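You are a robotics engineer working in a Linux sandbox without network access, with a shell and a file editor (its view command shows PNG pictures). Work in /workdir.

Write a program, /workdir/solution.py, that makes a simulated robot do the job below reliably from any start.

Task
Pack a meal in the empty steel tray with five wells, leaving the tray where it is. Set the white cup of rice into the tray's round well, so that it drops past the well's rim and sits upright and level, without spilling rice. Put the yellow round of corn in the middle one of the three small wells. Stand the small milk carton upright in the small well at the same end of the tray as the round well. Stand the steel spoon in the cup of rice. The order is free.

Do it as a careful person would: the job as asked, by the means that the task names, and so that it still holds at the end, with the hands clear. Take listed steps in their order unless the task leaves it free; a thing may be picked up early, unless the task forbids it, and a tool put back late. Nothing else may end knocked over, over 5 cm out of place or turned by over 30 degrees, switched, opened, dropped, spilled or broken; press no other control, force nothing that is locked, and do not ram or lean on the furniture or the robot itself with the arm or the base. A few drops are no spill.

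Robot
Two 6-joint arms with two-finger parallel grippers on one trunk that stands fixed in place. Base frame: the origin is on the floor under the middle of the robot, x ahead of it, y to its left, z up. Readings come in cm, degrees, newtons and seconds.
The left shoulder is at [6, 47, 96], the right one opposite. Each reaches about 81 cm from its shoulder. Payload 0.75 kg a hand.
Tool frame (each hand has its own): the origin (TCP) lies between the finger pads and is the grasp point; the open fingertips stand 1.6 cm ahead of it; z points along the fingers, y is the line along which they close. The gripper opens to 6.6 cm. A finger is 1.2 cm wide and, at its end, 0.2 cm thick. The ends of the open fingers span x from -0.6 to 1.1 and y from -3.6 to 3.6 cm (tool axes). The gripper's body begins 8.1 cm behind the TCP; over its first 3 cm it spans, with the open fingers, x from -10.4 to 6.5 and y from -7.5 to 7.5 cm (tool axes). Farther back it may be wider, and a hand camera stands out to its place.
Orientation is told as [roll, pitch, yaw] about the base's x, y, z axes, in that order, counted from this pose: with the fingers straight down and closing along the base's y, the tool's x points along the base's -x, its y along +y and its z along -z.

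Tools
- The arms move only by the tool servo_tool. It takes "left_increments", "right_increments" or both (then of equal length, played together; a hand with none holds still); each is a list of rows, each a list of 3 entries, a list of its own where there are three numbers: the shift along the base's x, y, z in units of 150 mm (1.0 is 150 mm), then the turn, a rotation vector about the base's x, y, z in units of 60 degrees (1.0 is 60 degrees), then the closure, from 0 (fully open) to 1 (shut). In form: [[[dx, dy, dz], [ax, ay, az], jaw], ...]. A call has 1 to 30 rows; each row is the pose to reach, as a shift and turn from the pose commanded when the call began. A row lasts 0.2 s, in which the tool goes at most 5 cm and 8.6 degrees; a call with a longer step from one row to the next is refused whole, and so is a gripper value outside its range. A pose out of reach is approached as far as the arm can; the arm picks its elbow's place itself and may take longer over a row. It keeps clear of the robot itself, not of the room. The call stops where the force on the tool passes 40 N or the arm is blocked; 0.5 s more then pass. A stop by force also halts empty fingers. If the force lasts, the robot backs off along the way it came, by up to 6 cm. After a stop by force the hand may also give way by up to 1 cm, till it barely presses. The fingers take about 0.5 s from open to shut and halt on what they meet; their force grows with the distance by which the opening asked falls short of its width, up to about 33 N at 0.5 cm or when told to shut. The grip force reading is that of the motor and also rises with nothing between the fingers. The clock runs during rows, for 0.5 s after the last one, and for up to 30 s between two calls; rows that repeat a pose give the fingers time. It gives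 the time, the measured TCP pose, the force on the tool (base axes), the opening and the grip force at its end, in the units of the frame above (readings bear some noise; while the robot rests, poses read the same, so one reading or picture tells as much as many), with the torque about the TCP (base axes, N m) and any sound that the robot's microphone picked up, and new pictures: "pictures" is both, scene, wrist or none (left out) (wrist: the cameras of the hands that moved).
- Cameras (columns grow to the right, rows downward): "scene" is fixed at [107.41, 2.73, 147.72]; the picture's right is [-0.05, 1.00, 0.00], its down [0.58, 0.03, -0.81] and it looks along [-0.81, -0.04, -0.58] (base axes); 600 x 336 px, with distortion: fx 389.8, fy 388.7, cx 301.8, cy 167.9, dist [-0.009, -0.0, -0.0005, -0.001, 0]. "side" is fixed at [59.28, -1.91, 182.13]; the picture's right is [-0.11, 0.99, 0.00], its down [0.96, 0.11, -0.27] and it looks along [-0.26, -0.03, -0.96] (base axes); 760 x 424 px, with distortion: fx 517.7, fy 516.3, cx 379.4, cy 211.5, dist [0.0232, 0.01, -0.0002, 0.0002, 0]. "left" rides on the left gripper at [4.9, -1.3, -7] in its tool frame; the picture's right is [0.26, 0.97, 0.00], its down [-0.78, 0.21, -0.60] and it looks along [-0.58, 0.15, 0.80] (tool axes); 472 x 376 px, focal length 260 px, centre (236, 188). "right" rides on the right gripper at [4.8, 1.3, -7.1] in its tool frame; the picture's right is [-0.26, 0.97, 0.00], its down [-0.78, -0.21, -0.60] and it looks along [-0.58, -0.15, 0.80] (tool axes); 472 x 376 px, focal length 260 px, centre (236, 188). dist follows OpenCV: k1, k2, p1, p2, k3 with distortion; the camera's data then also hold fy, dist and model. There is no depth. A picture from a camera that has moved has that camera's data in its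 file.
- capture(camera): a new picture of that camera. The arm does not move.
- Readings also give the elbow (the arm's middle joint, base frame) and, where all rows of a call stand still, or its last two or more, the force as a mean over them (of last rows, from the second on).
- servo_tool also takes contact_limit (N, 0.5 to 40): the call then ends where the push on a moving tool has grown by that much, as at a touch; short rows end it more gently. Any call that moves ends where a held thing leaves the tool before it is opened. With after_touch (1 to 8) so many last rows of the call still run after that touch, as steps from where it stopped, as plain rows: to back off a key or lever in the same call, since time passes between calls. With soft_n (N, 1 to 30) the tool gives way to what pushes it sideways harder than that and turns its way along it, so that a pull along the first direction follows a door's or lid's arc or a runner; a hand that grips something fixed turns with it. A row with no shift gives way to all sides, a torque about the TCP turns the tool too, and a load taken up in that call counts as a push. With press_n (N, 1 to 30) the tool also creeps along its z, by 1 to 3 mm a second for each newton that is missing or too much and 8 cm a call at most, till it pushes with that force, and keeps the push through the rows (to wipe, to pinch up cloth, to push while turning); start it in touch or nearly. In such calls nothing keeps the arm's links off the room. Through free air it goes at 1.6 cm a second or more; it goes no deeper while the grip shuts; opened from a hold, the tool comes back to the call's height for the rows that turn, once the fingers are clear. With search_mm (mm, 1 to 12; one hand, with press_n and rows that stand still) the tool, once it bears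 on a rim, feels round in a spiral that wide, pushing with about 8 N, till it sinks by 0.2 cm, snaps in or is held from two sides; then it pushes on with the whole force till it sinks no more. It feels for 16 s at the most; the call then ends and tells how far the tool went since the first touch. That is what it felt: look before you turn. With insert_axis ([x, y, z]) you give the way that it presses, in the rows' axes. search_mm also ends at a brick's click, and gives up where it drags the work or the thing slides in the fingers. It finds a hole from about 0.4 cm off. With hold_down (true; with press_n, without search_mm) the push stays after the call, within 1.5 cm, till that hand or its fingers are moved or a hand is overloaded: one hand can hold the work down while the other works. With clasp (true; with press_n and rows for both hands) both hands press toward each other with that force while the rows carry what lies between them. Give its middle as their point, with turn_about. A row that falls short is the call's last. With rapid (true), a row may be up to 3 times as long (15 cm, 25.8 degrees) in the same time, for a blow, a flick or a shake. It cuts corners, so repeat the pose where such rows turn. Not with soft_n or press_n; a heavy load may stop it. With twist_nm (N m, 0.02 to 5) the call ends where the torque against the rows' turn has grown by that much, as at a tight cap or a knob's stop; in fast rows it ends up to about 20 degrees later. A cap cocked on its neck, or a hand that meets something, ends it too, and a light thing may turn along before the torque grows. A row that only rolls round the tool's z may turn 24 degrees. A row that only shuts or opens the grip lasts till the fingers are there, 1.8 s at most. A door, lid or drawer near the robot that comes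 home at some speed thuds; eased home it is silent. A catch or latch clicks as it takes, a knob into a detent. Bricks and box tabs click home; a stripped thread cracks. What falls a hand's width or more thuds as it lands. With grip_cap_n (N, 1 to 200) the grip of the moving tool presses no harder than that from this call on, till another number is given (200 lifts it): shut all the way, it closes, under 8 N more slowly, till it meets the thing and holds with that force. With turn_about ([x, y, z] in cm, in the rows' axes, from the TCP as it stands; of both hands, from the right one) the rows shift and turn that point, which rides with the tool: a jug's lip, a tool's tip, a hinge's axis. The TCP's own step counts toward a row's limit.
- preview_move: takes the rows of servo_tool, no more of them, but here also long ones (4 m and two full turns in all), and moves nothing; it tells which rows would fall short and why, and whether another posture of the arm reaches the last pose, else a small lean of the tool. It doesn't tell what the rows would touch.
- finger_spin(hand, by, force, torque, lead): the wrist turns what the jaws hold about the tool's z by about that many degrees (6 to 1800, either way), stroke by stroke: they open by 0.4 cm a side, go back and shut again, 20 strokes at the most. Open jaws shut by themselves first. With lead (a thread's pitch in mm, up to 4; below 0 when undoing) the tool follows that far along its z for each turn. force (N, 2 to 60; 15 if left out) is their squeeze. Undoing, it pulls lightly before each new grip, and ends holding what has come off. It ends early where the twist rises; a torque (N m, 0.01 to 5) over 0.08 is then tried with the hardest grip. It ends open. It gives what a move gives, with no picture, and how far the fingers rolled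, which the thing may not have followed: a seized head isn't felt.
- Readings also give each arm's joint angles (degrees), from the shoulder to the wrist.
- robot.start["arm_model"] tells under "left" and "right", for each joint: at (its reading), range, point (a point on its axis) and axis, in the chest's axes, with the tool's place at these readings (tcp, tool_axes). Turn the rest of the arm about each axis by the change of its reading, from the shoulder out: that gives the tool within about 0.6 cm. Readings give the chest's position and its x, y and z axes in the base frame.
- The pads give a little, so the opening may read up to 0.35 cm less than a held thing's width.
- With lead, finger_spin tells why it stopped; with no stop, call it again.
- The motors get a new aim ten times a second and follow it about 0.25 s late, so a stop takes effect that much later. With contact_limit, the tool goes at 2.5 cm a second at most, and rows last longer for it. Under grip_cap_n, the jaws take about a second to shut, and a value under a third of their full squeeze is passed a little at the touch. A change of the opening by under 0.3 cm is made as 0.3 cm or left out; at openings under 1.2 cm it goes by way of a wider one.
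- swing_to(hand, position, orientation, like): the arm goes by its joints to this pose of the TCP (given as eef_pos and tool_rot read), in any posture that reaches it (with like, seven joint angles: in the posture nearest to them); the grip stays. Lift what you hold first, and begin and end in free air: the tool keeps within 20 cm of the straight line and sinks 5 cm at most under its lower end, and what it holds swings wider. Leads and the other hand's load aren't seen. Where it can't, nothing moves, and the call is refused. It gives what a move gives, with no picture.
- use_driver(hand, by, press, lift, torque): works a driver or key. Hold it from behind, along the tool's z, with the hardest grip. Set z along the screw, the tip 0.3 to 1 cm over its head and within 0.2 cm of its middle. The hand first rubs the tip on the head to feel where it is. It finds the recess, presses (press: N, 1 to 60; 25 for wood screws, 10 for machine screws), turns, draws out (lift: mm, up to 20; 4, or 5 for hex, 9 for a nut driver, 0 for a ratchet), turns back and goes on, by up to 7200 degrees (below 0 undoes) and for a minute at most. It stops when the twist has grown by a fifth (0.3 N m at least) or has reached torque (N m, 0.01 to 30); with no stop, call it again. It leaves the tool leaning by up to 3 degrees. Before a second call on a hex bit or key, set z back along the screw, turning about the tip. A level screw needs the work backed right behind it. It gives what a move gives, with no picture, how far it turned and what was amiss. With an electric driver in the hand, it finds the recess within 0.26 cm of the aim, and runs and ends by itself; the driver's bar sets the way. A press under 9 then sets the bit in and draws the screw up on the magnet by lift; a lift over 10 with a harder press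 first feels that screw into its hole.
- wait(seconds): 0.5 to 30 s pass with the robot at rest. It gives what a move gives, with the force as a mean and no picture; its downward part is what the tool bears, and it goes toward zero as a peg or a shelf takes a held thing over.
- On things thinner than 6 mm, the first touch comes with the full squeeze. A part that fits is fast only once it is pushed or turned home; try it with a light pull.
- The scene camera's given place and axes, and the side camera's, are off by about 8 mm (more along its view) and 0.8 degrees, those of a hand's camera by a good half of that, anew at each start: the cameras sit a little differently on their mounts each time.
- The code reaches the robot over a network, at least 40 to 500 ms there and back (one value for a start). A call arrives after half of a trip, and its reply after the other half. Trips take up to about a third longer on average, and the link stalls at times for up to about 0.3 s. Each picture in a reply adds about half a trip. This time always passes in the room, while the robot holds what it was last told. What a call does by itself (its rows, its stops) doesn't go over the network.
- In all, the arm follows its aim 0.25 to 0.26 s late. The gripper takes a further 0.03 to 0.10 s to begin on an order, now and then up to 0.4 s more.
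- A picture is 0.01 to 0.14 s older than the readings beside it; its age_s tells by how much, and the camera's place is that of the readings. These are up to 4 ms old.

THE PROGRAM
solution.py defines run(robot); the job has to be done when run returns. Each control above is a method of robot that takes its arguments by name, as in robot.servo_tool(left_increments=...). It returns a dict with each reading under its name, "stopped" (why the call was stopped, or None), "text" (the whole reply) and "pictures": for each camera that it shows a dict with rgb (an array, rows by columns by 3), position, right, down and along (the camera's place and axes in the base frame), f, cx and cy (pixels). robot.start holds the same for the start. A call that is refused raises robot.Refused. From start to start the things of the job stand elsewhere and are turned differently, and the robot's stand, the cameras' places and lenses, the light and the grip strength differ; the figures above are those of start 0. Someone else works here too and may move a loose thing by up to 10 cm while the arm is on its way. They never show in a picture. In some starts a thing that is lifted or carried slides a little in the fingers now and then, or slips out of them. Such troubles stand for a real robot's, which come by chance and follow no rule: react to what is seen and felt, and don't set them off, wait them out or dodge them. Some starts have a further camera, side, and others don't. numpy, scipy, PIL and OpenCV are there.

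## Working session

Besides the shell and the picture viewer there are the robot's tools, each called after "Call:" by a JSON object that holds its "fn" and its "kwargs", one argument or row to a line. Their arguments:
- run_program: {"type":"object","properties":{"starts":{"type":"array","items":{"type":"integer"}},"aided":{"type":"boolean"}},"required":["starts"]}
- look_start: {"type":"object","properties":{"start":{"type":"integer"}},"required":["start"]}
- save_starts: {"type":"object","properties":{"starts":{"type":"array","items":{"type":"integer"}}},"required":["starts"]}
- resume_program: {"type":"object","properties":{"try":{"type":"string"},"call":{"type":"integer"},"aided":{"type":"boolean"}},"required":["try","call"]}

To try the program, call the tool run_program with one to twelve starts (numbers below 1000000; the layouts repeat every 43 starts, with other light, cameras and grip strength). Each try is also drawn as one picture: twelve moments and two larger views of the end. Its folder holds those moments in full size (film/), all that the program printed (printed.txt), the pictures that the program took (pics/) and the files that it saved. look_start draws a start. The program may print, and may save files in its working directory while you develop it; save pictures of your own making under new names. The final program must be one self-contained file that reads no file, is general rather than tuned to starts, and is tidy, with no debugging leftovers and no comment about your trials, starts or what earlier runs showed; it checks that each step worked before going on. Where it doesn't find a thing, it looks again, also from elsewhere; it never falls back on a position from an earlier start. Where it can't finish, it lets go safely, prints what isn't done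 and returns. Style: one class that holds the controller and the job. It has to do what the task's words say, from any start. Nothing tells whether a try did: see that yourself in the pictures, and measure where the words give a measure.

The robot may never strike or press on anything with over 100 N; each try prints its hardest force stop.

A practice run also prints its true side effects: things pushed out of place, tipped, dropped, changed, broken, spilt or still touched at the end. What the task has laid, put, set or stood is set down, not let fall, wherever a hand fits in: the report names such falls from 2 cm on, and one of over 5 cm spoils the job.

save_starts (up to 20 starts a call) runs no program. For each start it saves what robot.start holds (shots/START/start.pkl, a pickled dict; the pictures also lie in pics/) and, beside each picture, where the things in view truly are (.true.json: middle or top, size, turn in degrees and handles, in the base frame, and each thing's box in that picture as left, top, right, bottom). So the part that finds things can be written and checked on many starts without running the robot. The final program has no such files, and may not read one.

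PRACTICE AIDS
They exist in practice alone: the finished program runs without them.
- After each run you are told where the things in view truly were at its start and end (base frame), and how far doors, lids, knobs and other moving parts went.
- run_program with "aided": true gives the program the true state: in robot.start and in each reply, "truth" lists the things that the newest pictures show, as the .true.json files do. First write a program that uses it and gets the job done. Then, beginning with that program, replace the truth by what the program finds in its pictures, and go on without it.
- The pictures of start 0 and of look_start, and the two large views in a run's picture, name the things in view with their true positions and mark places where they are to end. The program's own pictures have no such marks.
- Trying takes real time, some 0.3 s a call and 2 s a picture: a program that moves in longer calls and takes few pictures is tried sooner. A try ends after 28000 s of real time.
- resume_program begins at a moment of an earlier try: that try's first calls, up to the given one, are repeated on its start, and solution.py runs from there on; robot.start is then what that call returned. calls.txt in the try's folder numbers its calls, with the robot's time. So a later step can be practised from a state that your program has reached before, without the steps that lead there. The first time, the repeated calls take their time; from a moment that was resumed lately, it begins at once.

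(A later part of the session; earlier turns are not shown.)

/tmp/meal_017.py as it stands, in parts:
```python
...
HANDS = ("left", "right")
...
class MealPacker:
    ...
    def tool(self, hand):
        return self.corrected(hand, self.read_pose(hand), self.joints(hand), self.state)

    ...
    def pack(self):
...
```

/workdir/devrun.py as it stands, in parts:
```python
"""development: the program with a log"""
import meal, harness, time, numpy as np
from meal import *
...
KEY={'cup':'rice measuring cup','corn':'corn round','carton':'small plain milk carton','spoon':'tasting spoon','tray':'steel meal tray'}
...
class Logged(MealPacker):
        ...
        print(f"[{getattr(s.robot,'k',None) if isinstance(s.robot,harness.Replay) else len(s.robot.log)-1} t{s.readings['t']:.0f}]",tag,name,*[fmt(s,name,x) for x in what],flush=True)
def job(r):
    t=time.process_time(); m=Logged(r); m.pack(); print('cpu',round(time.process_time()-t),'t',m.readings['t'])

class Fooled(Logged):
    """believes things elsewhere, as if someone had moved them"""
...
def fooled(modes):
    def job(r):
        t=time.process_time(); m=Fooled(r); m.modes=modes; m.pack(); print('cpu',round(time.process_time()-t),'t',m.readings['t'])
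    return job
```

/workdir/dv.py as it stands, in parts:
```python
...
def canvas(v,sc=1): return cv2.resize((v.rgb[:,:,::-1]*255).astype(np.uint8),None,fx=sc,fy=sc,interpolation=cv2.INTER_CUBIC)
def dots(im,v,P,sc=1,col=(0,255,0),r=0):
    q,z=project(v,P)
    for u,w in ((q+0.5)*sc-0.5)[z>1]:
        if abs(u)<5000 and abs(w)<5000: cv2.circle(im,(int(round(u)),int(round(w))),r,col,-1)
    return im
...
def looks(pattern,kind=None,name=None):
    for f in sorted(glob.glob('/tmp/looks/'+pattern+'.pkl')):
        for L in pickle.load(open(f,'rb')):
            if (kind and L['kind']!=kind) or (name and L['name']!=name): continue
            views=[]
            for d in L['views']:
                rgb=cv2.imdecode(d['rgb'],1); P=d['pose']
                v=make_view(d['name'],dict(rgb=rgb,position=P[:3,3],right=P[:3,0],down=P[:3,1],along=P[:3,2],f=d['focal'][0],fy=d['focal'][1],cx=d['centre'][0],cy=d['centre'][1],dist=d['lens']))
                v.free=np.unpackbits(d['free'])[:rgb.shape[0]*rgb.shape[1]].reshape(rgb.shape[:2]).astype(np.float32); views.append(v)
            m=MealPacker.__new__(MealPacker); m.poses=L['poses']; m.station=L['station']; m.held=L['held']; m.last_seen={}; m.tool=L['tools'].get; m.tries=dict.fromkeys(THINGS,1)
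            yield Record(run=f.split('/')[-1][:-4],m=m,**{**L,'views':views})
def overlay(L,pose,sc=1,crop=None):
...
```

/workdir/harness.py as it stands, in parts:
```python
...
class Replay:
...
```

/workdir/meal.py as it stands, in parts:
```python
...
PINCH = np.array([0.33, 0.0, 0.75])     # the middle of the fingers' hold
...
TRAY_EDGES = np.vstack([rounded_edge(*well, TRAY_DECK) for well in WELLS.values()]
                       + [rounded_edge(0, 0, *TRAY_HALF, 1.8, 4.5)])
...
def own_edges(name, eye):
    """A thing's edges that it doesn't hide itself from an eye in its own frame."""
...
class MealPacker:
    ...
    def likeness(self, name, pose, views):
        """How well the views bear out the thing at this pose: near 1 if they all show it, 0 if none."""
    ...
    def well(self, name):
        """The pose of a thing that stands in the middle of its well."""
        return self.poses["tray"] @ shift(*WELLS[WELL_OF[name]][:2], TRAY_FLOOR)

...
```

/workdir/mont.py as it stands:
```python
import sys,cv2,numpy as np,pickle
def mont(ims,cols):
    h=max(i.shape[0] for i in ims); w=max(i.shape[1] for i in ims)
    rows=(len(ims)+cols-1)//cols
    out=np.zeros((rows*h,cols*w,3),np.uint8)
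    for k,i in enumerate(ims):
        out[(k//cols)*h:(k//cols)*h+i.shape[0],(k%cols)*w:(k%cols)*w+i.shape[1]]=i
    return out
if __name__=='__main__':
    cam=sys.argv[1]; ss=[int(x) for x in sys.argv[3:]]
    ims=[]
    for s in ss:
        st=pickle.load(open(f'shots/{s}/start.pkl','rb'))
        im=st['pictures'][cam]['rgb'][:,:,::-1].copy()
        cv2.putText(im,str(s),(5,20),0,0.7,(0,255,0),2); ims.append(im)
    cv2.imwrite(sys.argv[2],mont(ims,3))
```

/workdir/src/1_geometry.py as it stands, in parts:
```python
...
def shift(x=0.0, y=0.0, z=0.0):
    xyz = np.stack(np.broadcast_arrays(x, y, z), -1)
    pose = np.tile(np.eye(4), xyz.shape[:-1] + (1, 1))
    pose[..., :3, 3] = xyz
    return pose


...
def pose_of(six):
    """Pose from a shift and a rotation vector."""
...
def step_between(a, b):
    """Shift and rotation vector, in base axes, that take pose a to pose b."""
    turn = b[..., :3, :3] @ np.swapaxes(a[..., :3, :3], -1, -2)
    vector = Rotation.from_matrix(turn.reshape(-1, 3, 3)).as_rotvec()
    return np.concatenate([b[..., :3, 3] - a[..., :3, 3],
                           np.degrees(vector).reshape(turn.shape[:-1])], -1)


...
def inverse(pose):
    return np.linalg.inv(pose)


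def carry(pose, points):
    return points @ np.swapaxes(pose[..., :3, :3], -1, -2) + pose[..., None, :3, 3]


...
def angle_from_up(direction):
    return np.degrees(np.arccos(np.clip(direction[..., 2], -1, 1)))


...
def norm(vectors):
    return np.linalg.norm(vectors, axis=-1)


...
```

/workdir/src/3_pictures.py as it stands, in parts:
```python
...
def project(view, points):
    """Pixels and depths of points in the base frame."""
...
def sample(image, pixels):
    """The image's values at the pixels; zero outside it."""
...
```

```bash
cd /workdir && python - <<'E'
s=open('devrun.py').read()
s=s.replace('''def job(r):
    t=time.process_time(); m=Logged(r); m.pack(); print('cpu',round(time.process_time()-t),'t',m.readings['t'])
''','''    out=None
    def dump(s,kind,name,pose,views,**kw):
        if s.out is None: s.out=[]
        s.out.append(dict(kind=kind,k=s.robot.k if isinstance(s.robot,harness.Replay) else len(s.robot.log)-1,name=name,pose=pose,poses=dict(s.poses),station=s.station,views=[slim(v) for v in views],truth=s.robot.truth.get(KEY[name]),
            all_truth=dict(s.robot.truth),tools={h:s.tool(h) for h in HANDS},held=dict(s.held),**kw))
    def fit_thing(s,name,guess,views,spread):
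        f=super().fit_thing(name,guess,views,spread)
        if sys._getframe(1).f_code.co_name=='adjust': s.dump('adjust',name,f[0],views,prior=guess)
        return f
    def fit_settled(s,name,views):
        f=super().fit_settled(name,views); s.dump('settled',name,f[0],views); return f
    def fit_load(s,n,tool,pose,views):
        f=super().fit_load(n,tool,pose,views); s.dump("load",n,f[0],views,prior=pose,tool=tool,lik=f[1]); return f
    def search(s,name,views,within=True):
        f=super().search(name,views,within)
        if within is True: s.dump('search',name,f[0],views)
        return f
def slim(v):
    if not hasattr(v,'png'): v.png=cv2.imencode('.png',(v.rgb*255+.5).astype(np.uint8))[1]
    return dict(name=v.name,rgb=v.png,pose=v.pose,focal=v.focal,centre=v.centre,lens=v.lens,free=np.packbits(v.free>0.5))
def finish(m):
    t=time.process_time()
    try: m.pack()
    finally: pickle.dump(m.out,open('looks.pkl','wb'))
    print('cpu',round(time.process_time()-t),'t',m.readings['t'])
def job(r): finish(Logged(r))
''').replace("import meal, harness, time,","import meal, harness, time, sys, pickle,").replace("t=time.process_time(); m=Fooled(r); m.modes=modes; m.pack(); print('cpu',round(time.process_time()-t),'t',m.readings['t'])","m=Fooled(r); m.modes=modes; finish(m)")
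open('devrun.py','w').write(s)
s=open('dv.py').read()
s=s.replace("""    for f in sorted(glob.glob('/tmp/looks/'+pattern+'.pkl')):""","""    for f in sorted(glob.glob('/tmp/looks/'+pattern+'.pkl')+glob.glob('/workdir/runs/'+pattern+'/looks.pkl')):""").replace("run=f.split('/')[-1][:-4]","run=f.replace('/looks.pkl','.pkl').split('/')[-1][:-4]")
open('dv.py','w').write(s)
E
cat > t25.py <<'E'
"""dumps the state and the views at each look of recorded runs (replayed with the code of that run)"""
import sys,importlib.util
spec=importlib.util.spec_from_file_location('meal',sys.argv[1]); meal=importlib.util.module_from_spec(spec); sys.modules['meal']=meal; spec.loader.exec_module(meal)
import devrun,harness,io,contextlib,pickle,cv2
cv2.setNumThreads(1)
for run in sys.argv[2:]:
    r=harness.Replay(run); m=devrun.Logged(r)
    with contextlib.redirect_stdout(io.StringIO()):
        try: m.pack()
        except harness.End as e: print('diverged',run,e,file=sys.stderr)
    pickle.dump(m.out,open('/tmp/looks/'+run.split('/')[-1]+'.pkl','wb'))
E
export OMP_NUM_THREADS=1 OPENBLAS_NUM_THREADS=1
(python t25.py /tmp/meal_017.py runs/017*start{10,18,19,23};  python t25.py /tmp/meal_016.py runs/016*start{16,17}) &
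python t25.py /tmp/meal_017.py runs/017*start{24,25,26,27}; python t25.py /tmp/meal_016.py runs/016*start{20,21,22}; wait
```

```text
(no output)
```

```bash
cd /workdir && cat > t36.py <<'E'
"""load looks: error of the prior, of a tight fit and of the fit that was taken"""
from dv import *
import sys
MID={'cup':3.5,'corn':1.8,'carton':4.75,'spoon':0.3}
TIGHT={'corn':(.12,.1,.12,1,1.5,1),'carton':(.12,.1,.12,1,1.5,1),'cup':(.2,.2,.2,2,3,2),'spoon':(.2,.1,.1,1,2.5,1.5)}
def bias(L):
    w=L.all_truth['left meal tray middle small well']; return L.m.well('corn')[:3,3]-w['top']
def e(L,p,b):
    c=carry(p,np.array([[0,0,MID[L.name]]]))[0]-L.truth['centre']-b
    return f"{norm(c):.1f} t{angle_from_up(p[:3,2])-L.truth['tilt']:3.0f}"
def tight(L,slide):
    pinch=L.tool@shift(*PINCH); rest=inverse(pinch)@L.prior
    spread = 100 * step_between(pinch @ rest, pinch @ pose_of(np.diag(slide) / 100) @ rest)
    return L.m.fit_thing(L.name,L.prior,L.views,spread)
for pat in sys.argv[1:]:
  for L in looks(pat,'load'):
    if not hasattr(L,'prior'): continue
    b=bias(L); p,l=tight(L,TIGHT[L.name]); d=step_between(L.prior,L.pose)
    print(L.name.ljust(6),L.run[2:].ljust(10),str(L.k).ljust(3),f'prior {e(L,L.prior,b)} | tight {e(L,p,b)} {l:.2f} | taken {e(L,L.pose,b)} {L.lik:.2f} gain {L.lik-l:5.2f} step {norm(d[:3]):.1f} {norm(d[3:]):.0f}')
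E
export OMP_NUM_THREADS=1 OPENBLAS_NUM_THREADS=1; python t36.py '017*' > /tmp/a.txt & python t36.py '016*' > /tmp/b.txt; wait; cat /tmp/a.txt /tmp/b.txt | sort -s -k1,1 | awk '{print}' > /tmp/c.txt; wc -l /tmp/c.txt; awk '$(NF-1)>0.6 || $NF>5 || $(NF-3)>0.06' /tmp/c.txt
```

```text
139 /tmp/c.txt
carton 7_start10  163 prior 1.1 t  1 | tight 1.0 t -1 0.27 | taken 1.7 t  4 0.32 gain  0.06 step 1.3 8
carton 7_start10  168 prior 1.0 t -6 | tight 0.8 t -5 0.27 | taken 0.5 t  1 0.57 gain  0.30 step 1.3 7
carton 7_start18  190 prior 2.2 t -0 | tight 2.4 t  2 0.27 | taken 2.3 t  1 0.37 gain  0.10 step 0.7 3
carton 7_start18  194 prior 2.3 t  1 | tight 2.4 t -0 0.25 | taken 1.7 t  2 0.26 gain  0.01 step 0.7 1
carton 6_start17  169 prior 0.6 t  2 | tight 0.6 t  0 0.35 | taken 0.7 t  8 0.39 gain  0.05 step 0.7 7
carton 6_start22  143 prior 0.2 t  1 | tight 0.2 t -1 0.50 | taken 0.3 t  1 0.57 gain  0.07 step 0.7 4
carton 6_start22  147 prior 0.4 t  0 | tight 0.2 t -1 0.39 | taken 0.1 t  1 0.40 gain  0.02 step 0.7 5
corn   7_start10  67  prior 0.2 t -0 | tight 0.1 t  1 0.38 | taken 0.3 t  4 0.51 gain  0.13 step 0.7 5
corn   7_start26  43  prior 0.5 t -0 | tight 0.3 t -0 0.53 | taken 0.5 t  5 0.65 gain  0.12 step 1.0 7
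cup    7_start10  127 prior 0.5 t -6 | tight 0.5 t -0 0.53 | taken 0.8 t -4 0.60 gain  0.07 step 1.1 4
cup    7_start10  131 prior 1.0 t -7 | tight 1.1 t -4 0.42 | taken 1.7 t  2 0.35 gain -0.07 step 1.8 10
cup    7_start18  157 prior 0.8 t -6 | tight 0.5 t  1 0.52 | taken 0.0 t -3 0.49 gain -0.02 step 0.9 4
cup    7_start18  161 prior 0.3 t -3 | tight 0.2 t  1 0.56 | taken 0.2 t  1 0.56 gain  0.00 step 0.7 4
cup    7_start19  74  prior 0.2 t  1 | tight 0.8 t  2 0.71 | taken 1.0 t  2 0.73 gain  0.01 step 1.0 5
cup    7_start23  74  prior 0.9 t -5 | tight 0.7 t -1 0.40 | taken 0.7 t  2 0.45 gain  0.05 step 1.0 8
cup    7_start23  78  prior 0.6 t -0 | tight 0.4 t  2 0.50 | taken 0.4 t  4 0.47 gain -0.03 step 1.0 7
cup    7_start25  109 prior 0.7 t -4 | tight 0.2 t  2 0.66 | taken 0.3 t  3 0.66 gain -0.00 step 1.0 7
cup    7_start26  74  prior 0.7 t -2 | tight 0.5 t  2 0.62 | taken 0.6 t  3 0.65 gain  0.03 step 1.1 7
cup    7_start27  81  prior 1.1 t -0 | tight 0.6 t  1 0.49 | taken 0.7 t  2 0.50 gain  0.00 step 1.0 4
cup    6_start16  76  prior 0.6 t -0 | tight 0.3 t  1 0.54 | taken 0.4 t  1 0.55 gain  0.01 step 0.9 3
cup    6_start17  130 prior 1.1 t -7 | tight 0.5 t -1 0.36 | taken 0.3 t  0 0.39 gain  0.03 step 1.0 7
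cup    6_start17  134 prior 0.5 t -7 | tight 0.8 t -2 0.31 | taken 0.7 t -0 0.31 gain  0.00 step 0.8 7
cup    6_start20  140 prior 1.0 t -1 | tight 0.4 t  1 0.62 | taken 0.3 t  0 0.62 gain -0.00 step 0.8 3
cup    6_start20  179 prior 1.3 t -7 | tight 0.7 t -3 0.54 | taken 0.6 t -2 0.54 gain  0.00 step 0.9 5
cup    6_start21  70  prior 0.5 t -3 | tight 0.4 t -1 0.58 | taken 0.7 t  6 0.56 gain -0.03 step 1.0 9
cup    6_start21  74  prior 0.9 t -5 | tight 0.3 t -4 0.61 | taken 0.1 t -2 0.64 gain  0.04 step 1.3 7
spoon  7_start10  203 prior 1.1 t  8 | tight 0.6 t  2 0.37 | taken 0.6 t  1 0.38 gain  0.02 step 0.7 7
spoon  7_start10  209 prior 0.3 t -2 | tight 0.4 t -1 0.44 | taken 0.6 t  0 0.49 gain  0.04 step 0.7 5
spoon  7_start10  253 prior 0.1 t -0 | tight 0.4 t -1 0.48 | taken 0.7 t -2 0.49 gain  0.01 step 0.8 3
spoon  7_start19  140 prior 0.4 t -1 | tight 0.4 t -1 0.43 | taken 0.6 t  3 0.49 gain  0.06 step 0.5 7
spoon  7_start23  154 prior 0.9 t -5 | tight 0.5 t  0 0.47 | taken 0.4 t  2 0.59 gain  0.11 step 1.0 7
spoon  7_start24  147 prior 0.8 t  0 | tight 0.6 t  1 0.32 | taken 1.2 t 16 0.44 gain  0.12 step 1.7 16
spoon  7_start24  152 prior 1.4 t 16 | tight 1.1 t 11 0.18 | taken 0.4 t -5 0.43 gain  0.25 step 1.4 21
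spoon  7_start24  156 prior 0.4 t -5 | tight 0.4 t -7 0.06 | taken 1.4 t 13 0.39 gain  0.33 step 1.5 18
spoon  7_start24  163 prior 1.4 t-12 | tight 1.5 t-13 0.42 | taken 0.3 t  0 0.64 gain  0.22 step 1.4 13
spoon  6_start22  184 prior 0.4 t  4 | tight 0.5 t  2 0.38 | taken 0.6 t  1 0.46 gain  0.08 step 0.7 3
```

```bash
cd /workdir && cat > t37.py <<'E'
from dv import *
import sys
ims=[]
for a in sys.argv[1:]:
    run,k,kind=(a.split(':')+['load'])[:3]
    for L in looks(run,kind):
        if L.k==int(k):
            for v in L.views:
                z=1.5 if v.name in HANDS else 4
                im=canvas(v,z); im=(255*(im/255)**0.7).astype(np.uint8)
                for pose,col in ((getattr(L,'prior',L.pose),(255,128,0)),(L.pose,(0,255,0))):
                    e=own_edges(L.name,carry(inverse(pose),v.pose[None,:3,3])[0]); P=carry(pose,e[:,:3]); f=sample(v.free,project(v,P)[0])>0.5
                    dots(im,v,P[f],z,col,1); dots(im,v,P[~f],z,col,0)
                c=(project(v,P)[0].mean(0)*z).astype(int); h=230; im=np.pad(im,((h,h),(h,h),(0,0))); c=np.clip(c,0,(im.shape[1]-2*h,im.shape[0]-2*h))
                im=im[c[1]:c[1]+2*h,c[0]:c[0]+2*h].copy(); cv2.putText(im,f'{L.run[4:]} {L.k} {v.name}',(3,12),0,0.45,(0,255,255),1); ims.append(im)
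cv2.imwrite('v/a.png',mont(ims,3))
E
python t37.py 017_start18:190 017_start18:194 017_start24:147 017_start10:131; grep "carton" runs/017_start18/out.txt | grep -v rival | cut -c1-170
```

```text
[28 t69] believe carton [39.42 11.85 89.72] y169 t0 TRUE d[ 0.42 -0.15  0.02] y170 t0 0.58
[173 t308] plan carton left m1.00 pick[38.73 11.98 93.39] t35 put[51.27  0.92 93.72] t35 e0 
[176 t321] believe carton [39.62 11.92 89.51] y170 t0 TRUE d[ 0.62 -0.08 -0.19] y170 t0 0.63
[179 t326] believe carton [39.62 11.95 89.52] y170 t0 TRUE d[ 0.62 -0.05 -0.18] y170 t0 0.68
[185 t334] at grip carton [ 0.12  0.05 -0.08  0.02 -0.11 -0.13]
[186 t338] shut carton 3.07 7.50
[190 t340] load carton [39.08 12.32 96.37] y169 t4 TRUE d[-0.02 -0.08  2.17] y169 t3 0.37 [-0.29 -0.57 -0.16  1.91  1.84  1.4 ] 3.07
[194 t346] load carton [51.31  1.26 96.81] y157 t3 TRUE d[ 0.21 -0.04  2.21] y157 t2 0.26 [0. 0. 0. 0. 0. 0.] 3.07
[194 t346] put plan carton left m1.00 pick[ 51.31   1.1  100.27] t31 put[51.9   0.61 93.51] t33 e0 
[202 t362] at put carton [-0.   -0.14  1.67 -0.7  -1.08 -0.27] 9.50
[209 t370] believe carton [52.35  0.34 90.02] y157 t0 TRUE d[ 0.55 -0.16 -0.08] y156 t0 0.47
[243 t436] believe carton [52.18  0.35 89.89] y157 t0 TRUE d[ 0.38 -0.15 -0.21] y156 t0 0.53
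```

View /workdir/v/a.png

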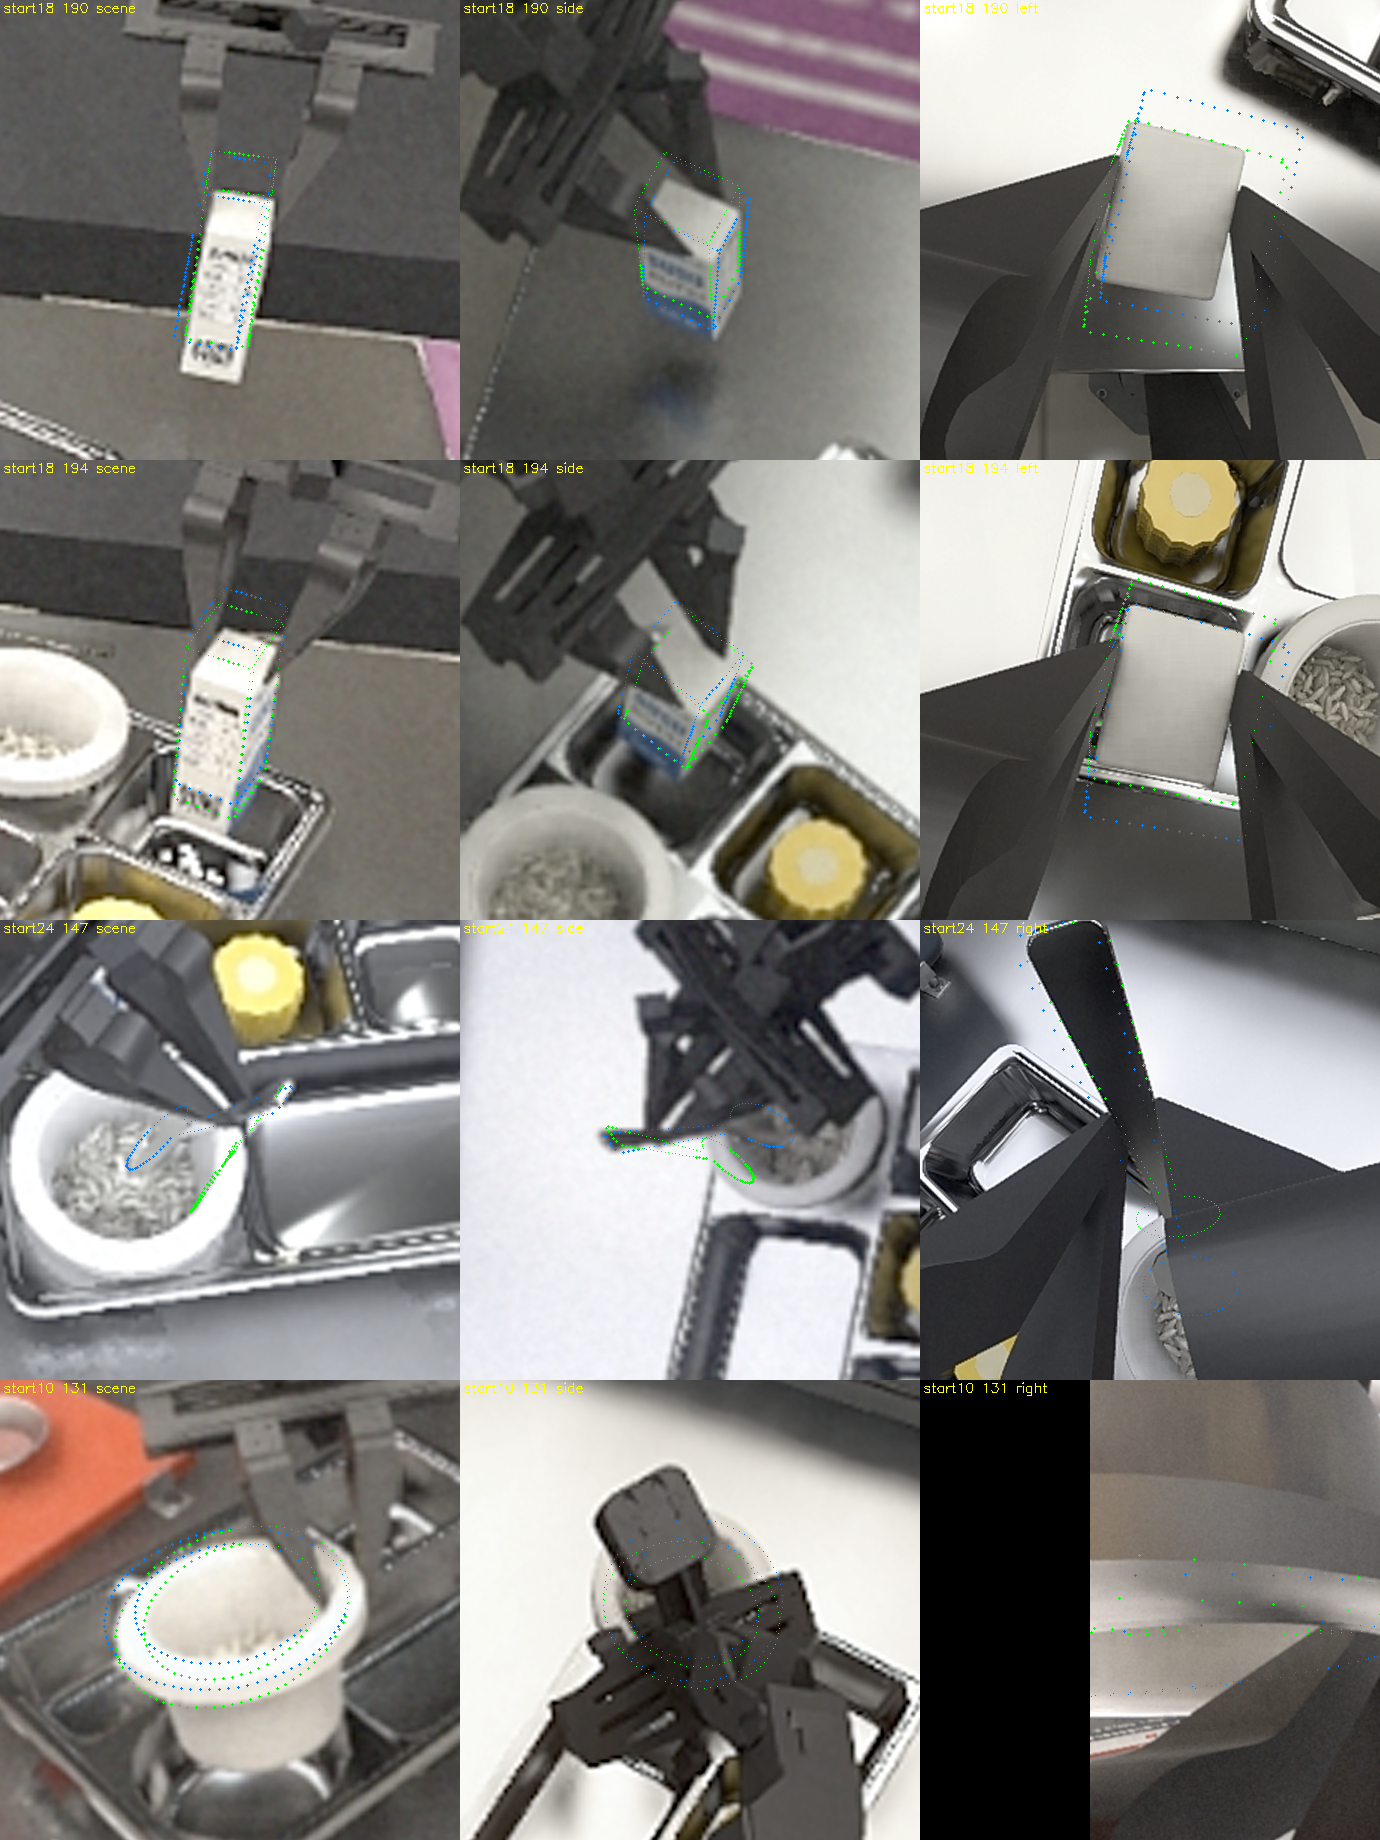

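```bash
cd /workdir && cat > t38.py <<'E'
"""load looks over the tray: horizontal and vertical error"""
from dv import *
import sys,collections
MID={'cup':3.5,'corn':1.8,'carton':4.75,'spoon':0.3}
def bias(L):
    w=L.all_truth['left meal tray middle small well']; return L.m.well('corn')[:3,3]-w['top']
def e(L,p):
    c=carry(p,np.array([[0,0,MID[L.name]]]))[0]-L.truth['centre']-bias(L)
    return norm(c[:2]),c[2],angle_from_up(p[:3,2])-L.truth['tilt']
def hovers(pats):
    for pat in pats:
        for L in looks(pat,'load'):
            if hasattr(L,'prior') and norm(L.pose[:2,3]-L.m.well(L.name if L.name!='spoon' else 'cup')[:2,3])<6: yield L
if __name__=='__main__':
    for L in hovers(sys.argv[1:]):
        hv=[v for v in L.views if v.name in HANDS][0]
        tr=sample(hv.free,project(hv,carry(L.m.poses['tray'],TRAY_EDGES[:,:3]))[0]).mean()
        print(L.name.ljust(6),L.run[2:].ljust(10),L.k,'prior',np.array(e(L,L.prior)),'taken',np.array(e(L,L.pose)),f'{L.lik:.2f} traysight {tr:.2f}',[round(L.m.likeness(L.name,L.pose,[v]),2) for v in L.views])
E
python t38.py '017*' '016*' | sort -s -k1,1 | sed 's/np.float64//g'
```

```text
carton 7_start10  168 prior [ 0.98  0.05 -5.74] taken [0.39 0.35 0.61] 0.57 traysight 0.38 [(0.43), (0.01), (0.47)]
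carton 7_start18  194 prior [0.47 2.22 0.65] taken [0.27 1.64 1.91] 0.26 traysight 0.42 [(0.25), (0.15), (0.29)]
carton 7_start19  108 prior [ 0.27 -0.    1.93] taken [ 0.33 -0.11  2.49] 0.42 traysight 0.37 [(0.28), (0.34), (0.36)]
carton 7_start23  118 prior [ 0.18 -0.09 -1.  ] taken [ 0.2  -0.17 -1.29] 0.28 traysight 0.30 [(0.21), (0.01), (0.3)]
carton 7_start24  112 prior [ 0.07 -0.17  0.11] taken [0.43 0.06 2.58] 0.42 traysight 0.50 [(0.38), (0.13), (0.36)]
carton 7_start25  146 prior [ 0.29  0.29 -2.53] taken [ 0.33 -0.13 -0.22] 0.36 traysight 0.39 [(0.2), (0.2), (0.35)]
carton 7_start26  108 prior [ 0.09  0.02 -0.63] taken [ 0.12 -0.07 -0.05] 0.45 traysight 0.42 [(0.28), (0.01), (0.46)]
carton 7_start27  120 prior [ 0.19 -0.21 -0.09] taken [ 0.25 -0.23  0.78] 0.37 traysight 0.33 [(0.13), (0.06), (0.43)]
carton 6_start16  115 prior [0.14 0.17 0.74] taken [ 0.21  0.17 -0.61] 0.40 traysight 0.27 [(0.24), (0.43), (0.3)]
carton 6_start17  169 prior [0.64 0.02 1.86] taken [0.6  0.27 7.65] 0.39 traysight 0.19 [(0.19), (0.06), (0.57)]
carton 6_start20  219 prior [0.1  0.33 0.99] taken [ 0.07 -0.15  0.14] 0.20 traysight 0.51 [(0.07), (0.24), (0.46)]
carton 6_start21  110 prior [ 0.19 -0.14 -0.1 ] taken [ 0.1  -0.21  0.41] 0.57 traysight 0.31 [(0.46), (0.27), (0.52)]
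carton 6_start22  147 prior [0.26 0.3  0.29] taken [ 0.14 -0.04  1.41] 0.40 traysight 0.08 [(0.27), (0.08), (0.51)]
corn   7_start10  103 prior [0.08 0.31 1.24] taken [0.12 0.18 1.11] 0.60 traysight 0.42 [(0.51), (0.01), (0.56)]
corn   7_start18  82 prior [ 0.18  0.07 -0.18] taken [ 0.2   0.02 -0.21] 0.57 traysight 0.34 [(0.44), (0.25), (0.54)]
corn   7_start18  127 prior [0.1  0.29 1.43] taken [ 0.13 -0.02  0.27] 0.59 traysight 0.34 [(0.49), (0.18), (0.55)]
corn   7_start19  44 prior [0.18 0.02 2.36] taken [ 0.1  -0.04  1.11] 0.53 traysight 0.39 [(0.3), (0.28), (0.56)]
corn   7_start23  46 prior [0.14 0.28 1.32] taken [0.15 0.22 1.05] 0.55 traysight 0.43 [(0.43), (0.31), (0.52)]
corn   7_start24  46 prior [0.12 0.32 0.37] taken [0.15 0.16 0.5 ] 0.67 traysight 0.51 [(0.57), (0.01), (0.62)]
corn   7_start25  78 prior [ 0.13  0.23 -0.64] taken [ 0.13  0.18 -0.28] 0.60 traysight 0.34 [(0.58), (0.3), (0.53)]
corn   7_start26  48 prior [ 0.38  0.46 -4.25] taken [ 0.17  0.37 -3.66] 0.52 traysight 0.42 [(0.41), (0.21), (0.56)]
corn   7_start27  45 prior [ 0.2   0.13 -0.13] taken [ 0.24  0.09 -0.07] 0.49 traysight 0.47 [(0.01), (0.01), (0.49)]
corn   6_start16  44 prior [ 0.08  0.19 -0.69] taken [ 0.07  0.08 -0.05] 0.55 traysight 0.50 [(0.44), (0.41), (0.52)]
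corn   6_start17  78 prior [ 0.1  -0.05  0.75] taken [0.14 0.09 0.67] 0.50 traysight 0.48 [(0.38), (0.19), (0.54)]
corn   6_start20  49 prior [ 0.11  0.06 -0.08] taken [0.1  0.02 0.27] 0.58 traysight 0.31 [(0.38), (0.01), (0.61)]
corn   6_start21  45 prior [0.2  0.09 0.8 ] taken [0.17 0.03 0.66] 0.63 traysight 0.44 [(0.48), (0.01), (0.58)]
corn   6_start22  80 prior [ 0.16  0.07 -0.24] taken [ 0.33  0.39 -1.09] 0.51 traysight 0.28 [(0.43), (0.01), (0.47)]
cup    7_start10  131 prior [ 1.   -0.14 -7.23] taken [ 1.4  -0.91  2.44] 0.35 traysight 0.11 [(0.35), (0.01), (0.24)]
cup    7_start18  161 prior [ 0.31  0.09 -2.9 ] taken [0.21 0.1  1.13] 0.56 traysight 0.34 [(0.44), (0.51), (0.52)]
cup    7_start19  78 prior [ 0.77  0.88 -2.2 ] taken [ 0.61  0.58 -1.96] 0.64 traysight 0.52 [(0.56), (0.64), (0.14)]
cup    7_start23  78 prior [ 0.43  0.37 -0.01] taken [0.32 0.18 3.96] 0.47 traysight 0.14 [(0.34), (0.52), (0.35)]
cup    7_start23  82 prior [ 0.54  0.2  -2.12] taken [0.67 0.17 1.18] 0.50 traysight 0.19 [(0.29), (0.59), (0.28)]
cup    7_start24  78 prior [0.17 0.39 1.43] taken [0.19 0.35 2.74] 0.66 traysight 0.24 [(0.54), (0.54), (0.6)]
cup    7_start25  113 prior [ 0.18  0.01 -0.02] taken [ 0.39 -0.05  1.5 ] 0.56 traysight 0.30 [(0.51), (0.01), (0.48)]
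cup    7_start26  78 prior [ 0.51  0.08 -2.95] taken [ 0.3   0.15 -1.43] 0.56 traysight 0.31 [(0.49), (0.5), (0.38)]
cup    7_start27  81 prior [ 0.44  0.97 -0.36] taken [0.29 0.59 1.68] 0.50 traysight 0.25 [(0.28), (0.53), (0.54)]
cup    7_start27  85 prior [ 0.33  0.53 -4.8 ] taken [ 0.43  0.51 -3.02] 0.51 traysight 0.25 [(0.31), (0.57), (0.52)]
cup    6_start16  76 prior [ 0.36  0.52 -0.45] taken [ 0.35 -0.03  1.27] 0.55 traysight 0.10 [(0.51), (0.36), (0.36)]
cup    6_start17  134 prior [ 0.44  0.09 -6.69] taken [ 0.71 -0.23 -0.06] 0.31 traysight 0.27 [(0.14), (0.35), (0.33)]
cup    6_start20  179 prior [ 0.9   1.   -6.92] taken [ 0.37  0.51 -2.32] 0.54 traysight 0.26 [(0.37), (0.39), (0.63)]
cup    6_start21  74 prior [ 0.85  0.21 -5.03] taken [ 0.06 -0.02 -2.02] 0.64 traysight 0.22 [(0.52), (0.55), (0.6)]
cup    6_start22  111 prior [ 0.22  0.54 -2.81] taken [ 0.26  0.7  -0.29] 0.65 traysight 0.27 [(0.63), (0.54), (0.31)]
spoon  7_start10  203 prior [0.87 0.65 7.85] taken [0.22 0.52 1.37] 0.38 traysight 0.00 [(0.23), (0.19), (0.36)]
spoon  7_start10  258 prior [ 0.46 -0.23  2.06] taken [ 0.41 -0.44 -3.06] 0.34 traysight 0.00 [(0.32), (0.01), (0.2)]
spoon  7_start18  232 prior [ 0.39  0.18 -0.27] taken [ 0.33 -0.07  2.48] 0.54 traysight 0.24 [(0.47), (0.21), (0.5)]
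spoon  7_start19  146 prior [ 0.63  0.43 -4.  ] taken [ 0.17  0.44 -1.15] 0.46 traysight 0.00 [(0.17), (0.17), (0.39)]
spoon  7_start19  151 prior [ 0.27  0.32 -0.98] taken [ 0.22  0.4  -1.76] 0.51 traysight 0.00 [(0.36), (0.31), (0.44)]
spoon  7_start19  156 prior [ 0.21  0.46 -1.36] taken [ 0.18  0.43 -0.43] 0.48 traysight 0.00 [(0.12), (0.27), (0.47)]
spoon  7_start19  162 prior [ 0.31  0.47 -0.76] taken [ 0.21  0.39 -1.87] 0.52 traysight 0.00 [(0.37), (0.34), (0.46)]
spoon  7_start19  167 prior [ 0.12  0.37 -1.41] taken [ 0.16  0.41 -0.42] 0.47 traysight 0.00 [(0.12), (0.27), (0.44)]
spoon  7_start19  172 prior [ 0.26  0.58 -0.78] taken [ 0.18  0.41 -1.64] 0.50 traysight 0.00 [(0.34), (0.25), (0.45)]
spoon  7_start19  189 prior [ 0.47  0.09 -0.42] taken [ 0.26  0.17 -1.44] 0.35 traysight 0.00 [(0.03), (0.25), (0.52)]
spoon  7_start23  154 prior [ 0.86 -0.26 -5.43] taken [0.19 0.3  1.7 ] 0.59 traysight 0.21 [(0.41), (0.11), (0.56)]
spoon  7_start24  147 prior [0.7  0.31 0.07] taken [ 1.18 -0.04 16.03] 0.44 traysight 0.20 [(0.35), (0.17), (0.47)]
spoon  7_start24  152 prior [ 1.33  0.36 15.73] taken [ 0.4  -0.19 -4.73] 0.43 traysight 0.29 [(0.37), (0.21), (0.37)]
spoon  7_start24  156 prior [ 0.38 -0.18 -4.73] taken [ 1.41 -0.26 13.43] 0.39 traysight 0.30 [(0.07), (0.32), (0.4)]
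spoon  7_start24  198 prior [ 0.42 -0.16 -0.55] taken [ 0.2   0.09 -0.28] 0.46 traysight 0.00 [(0.34), (0.34), (0.45)]
spoon  7_start25  182 prior [ 0.47 -0.16  1.23] taken [0.36 0.13 2.27] 0.48 traysight 0.01 [(0.43), (0.01), (0.42)]
spoon  7_start26  141 prior [0.46 0.53 0.88] taken [0.47 0.32 3.08] 0.46 traysight 0.33 [(0.28), (0.12), (0.48)]
spoon  7_start27  157 prior [0.27 0.29 0.33] taken [ 0.25  0.36 -0.52] 0.51 traysight 0.00 [(0.38), (0.23), (0.56)]
spoon  6_start16  150 prior [ 0.64  0.39 -3.99] taken [0.14 0.53 0.87] 0.46 traysight 0.28 [(0.17), (0.22), (0.48)]
spoon  6_start17  204 prior [0.48 0.41 1.05] taken [ 0.45  0.57 -3.06] 0.37 traysight 0.00 [(0.16), (0.16), (0.4)]
spoon  6_start20  254 prior [ 0.39  0.55 -1.56] taken [0.43 0.88 1.55] 0.41 traysight 0.00 [(0.37), (0.13), (0.38)]
spoon  6_start21  149 prior [ 0.38  0.05 -0.16] taken [0.21 0.14 0.85] 0.37 traysight 0.00 [(0.21), (0.13), (0.42)]
spoon  6_start22  184 prior [ 0.39 -0.21  3.89] taken [0.3  0.47 0.95] 0.46 traysight 0.00 [(0.3), (0.26), (0.37)]
```

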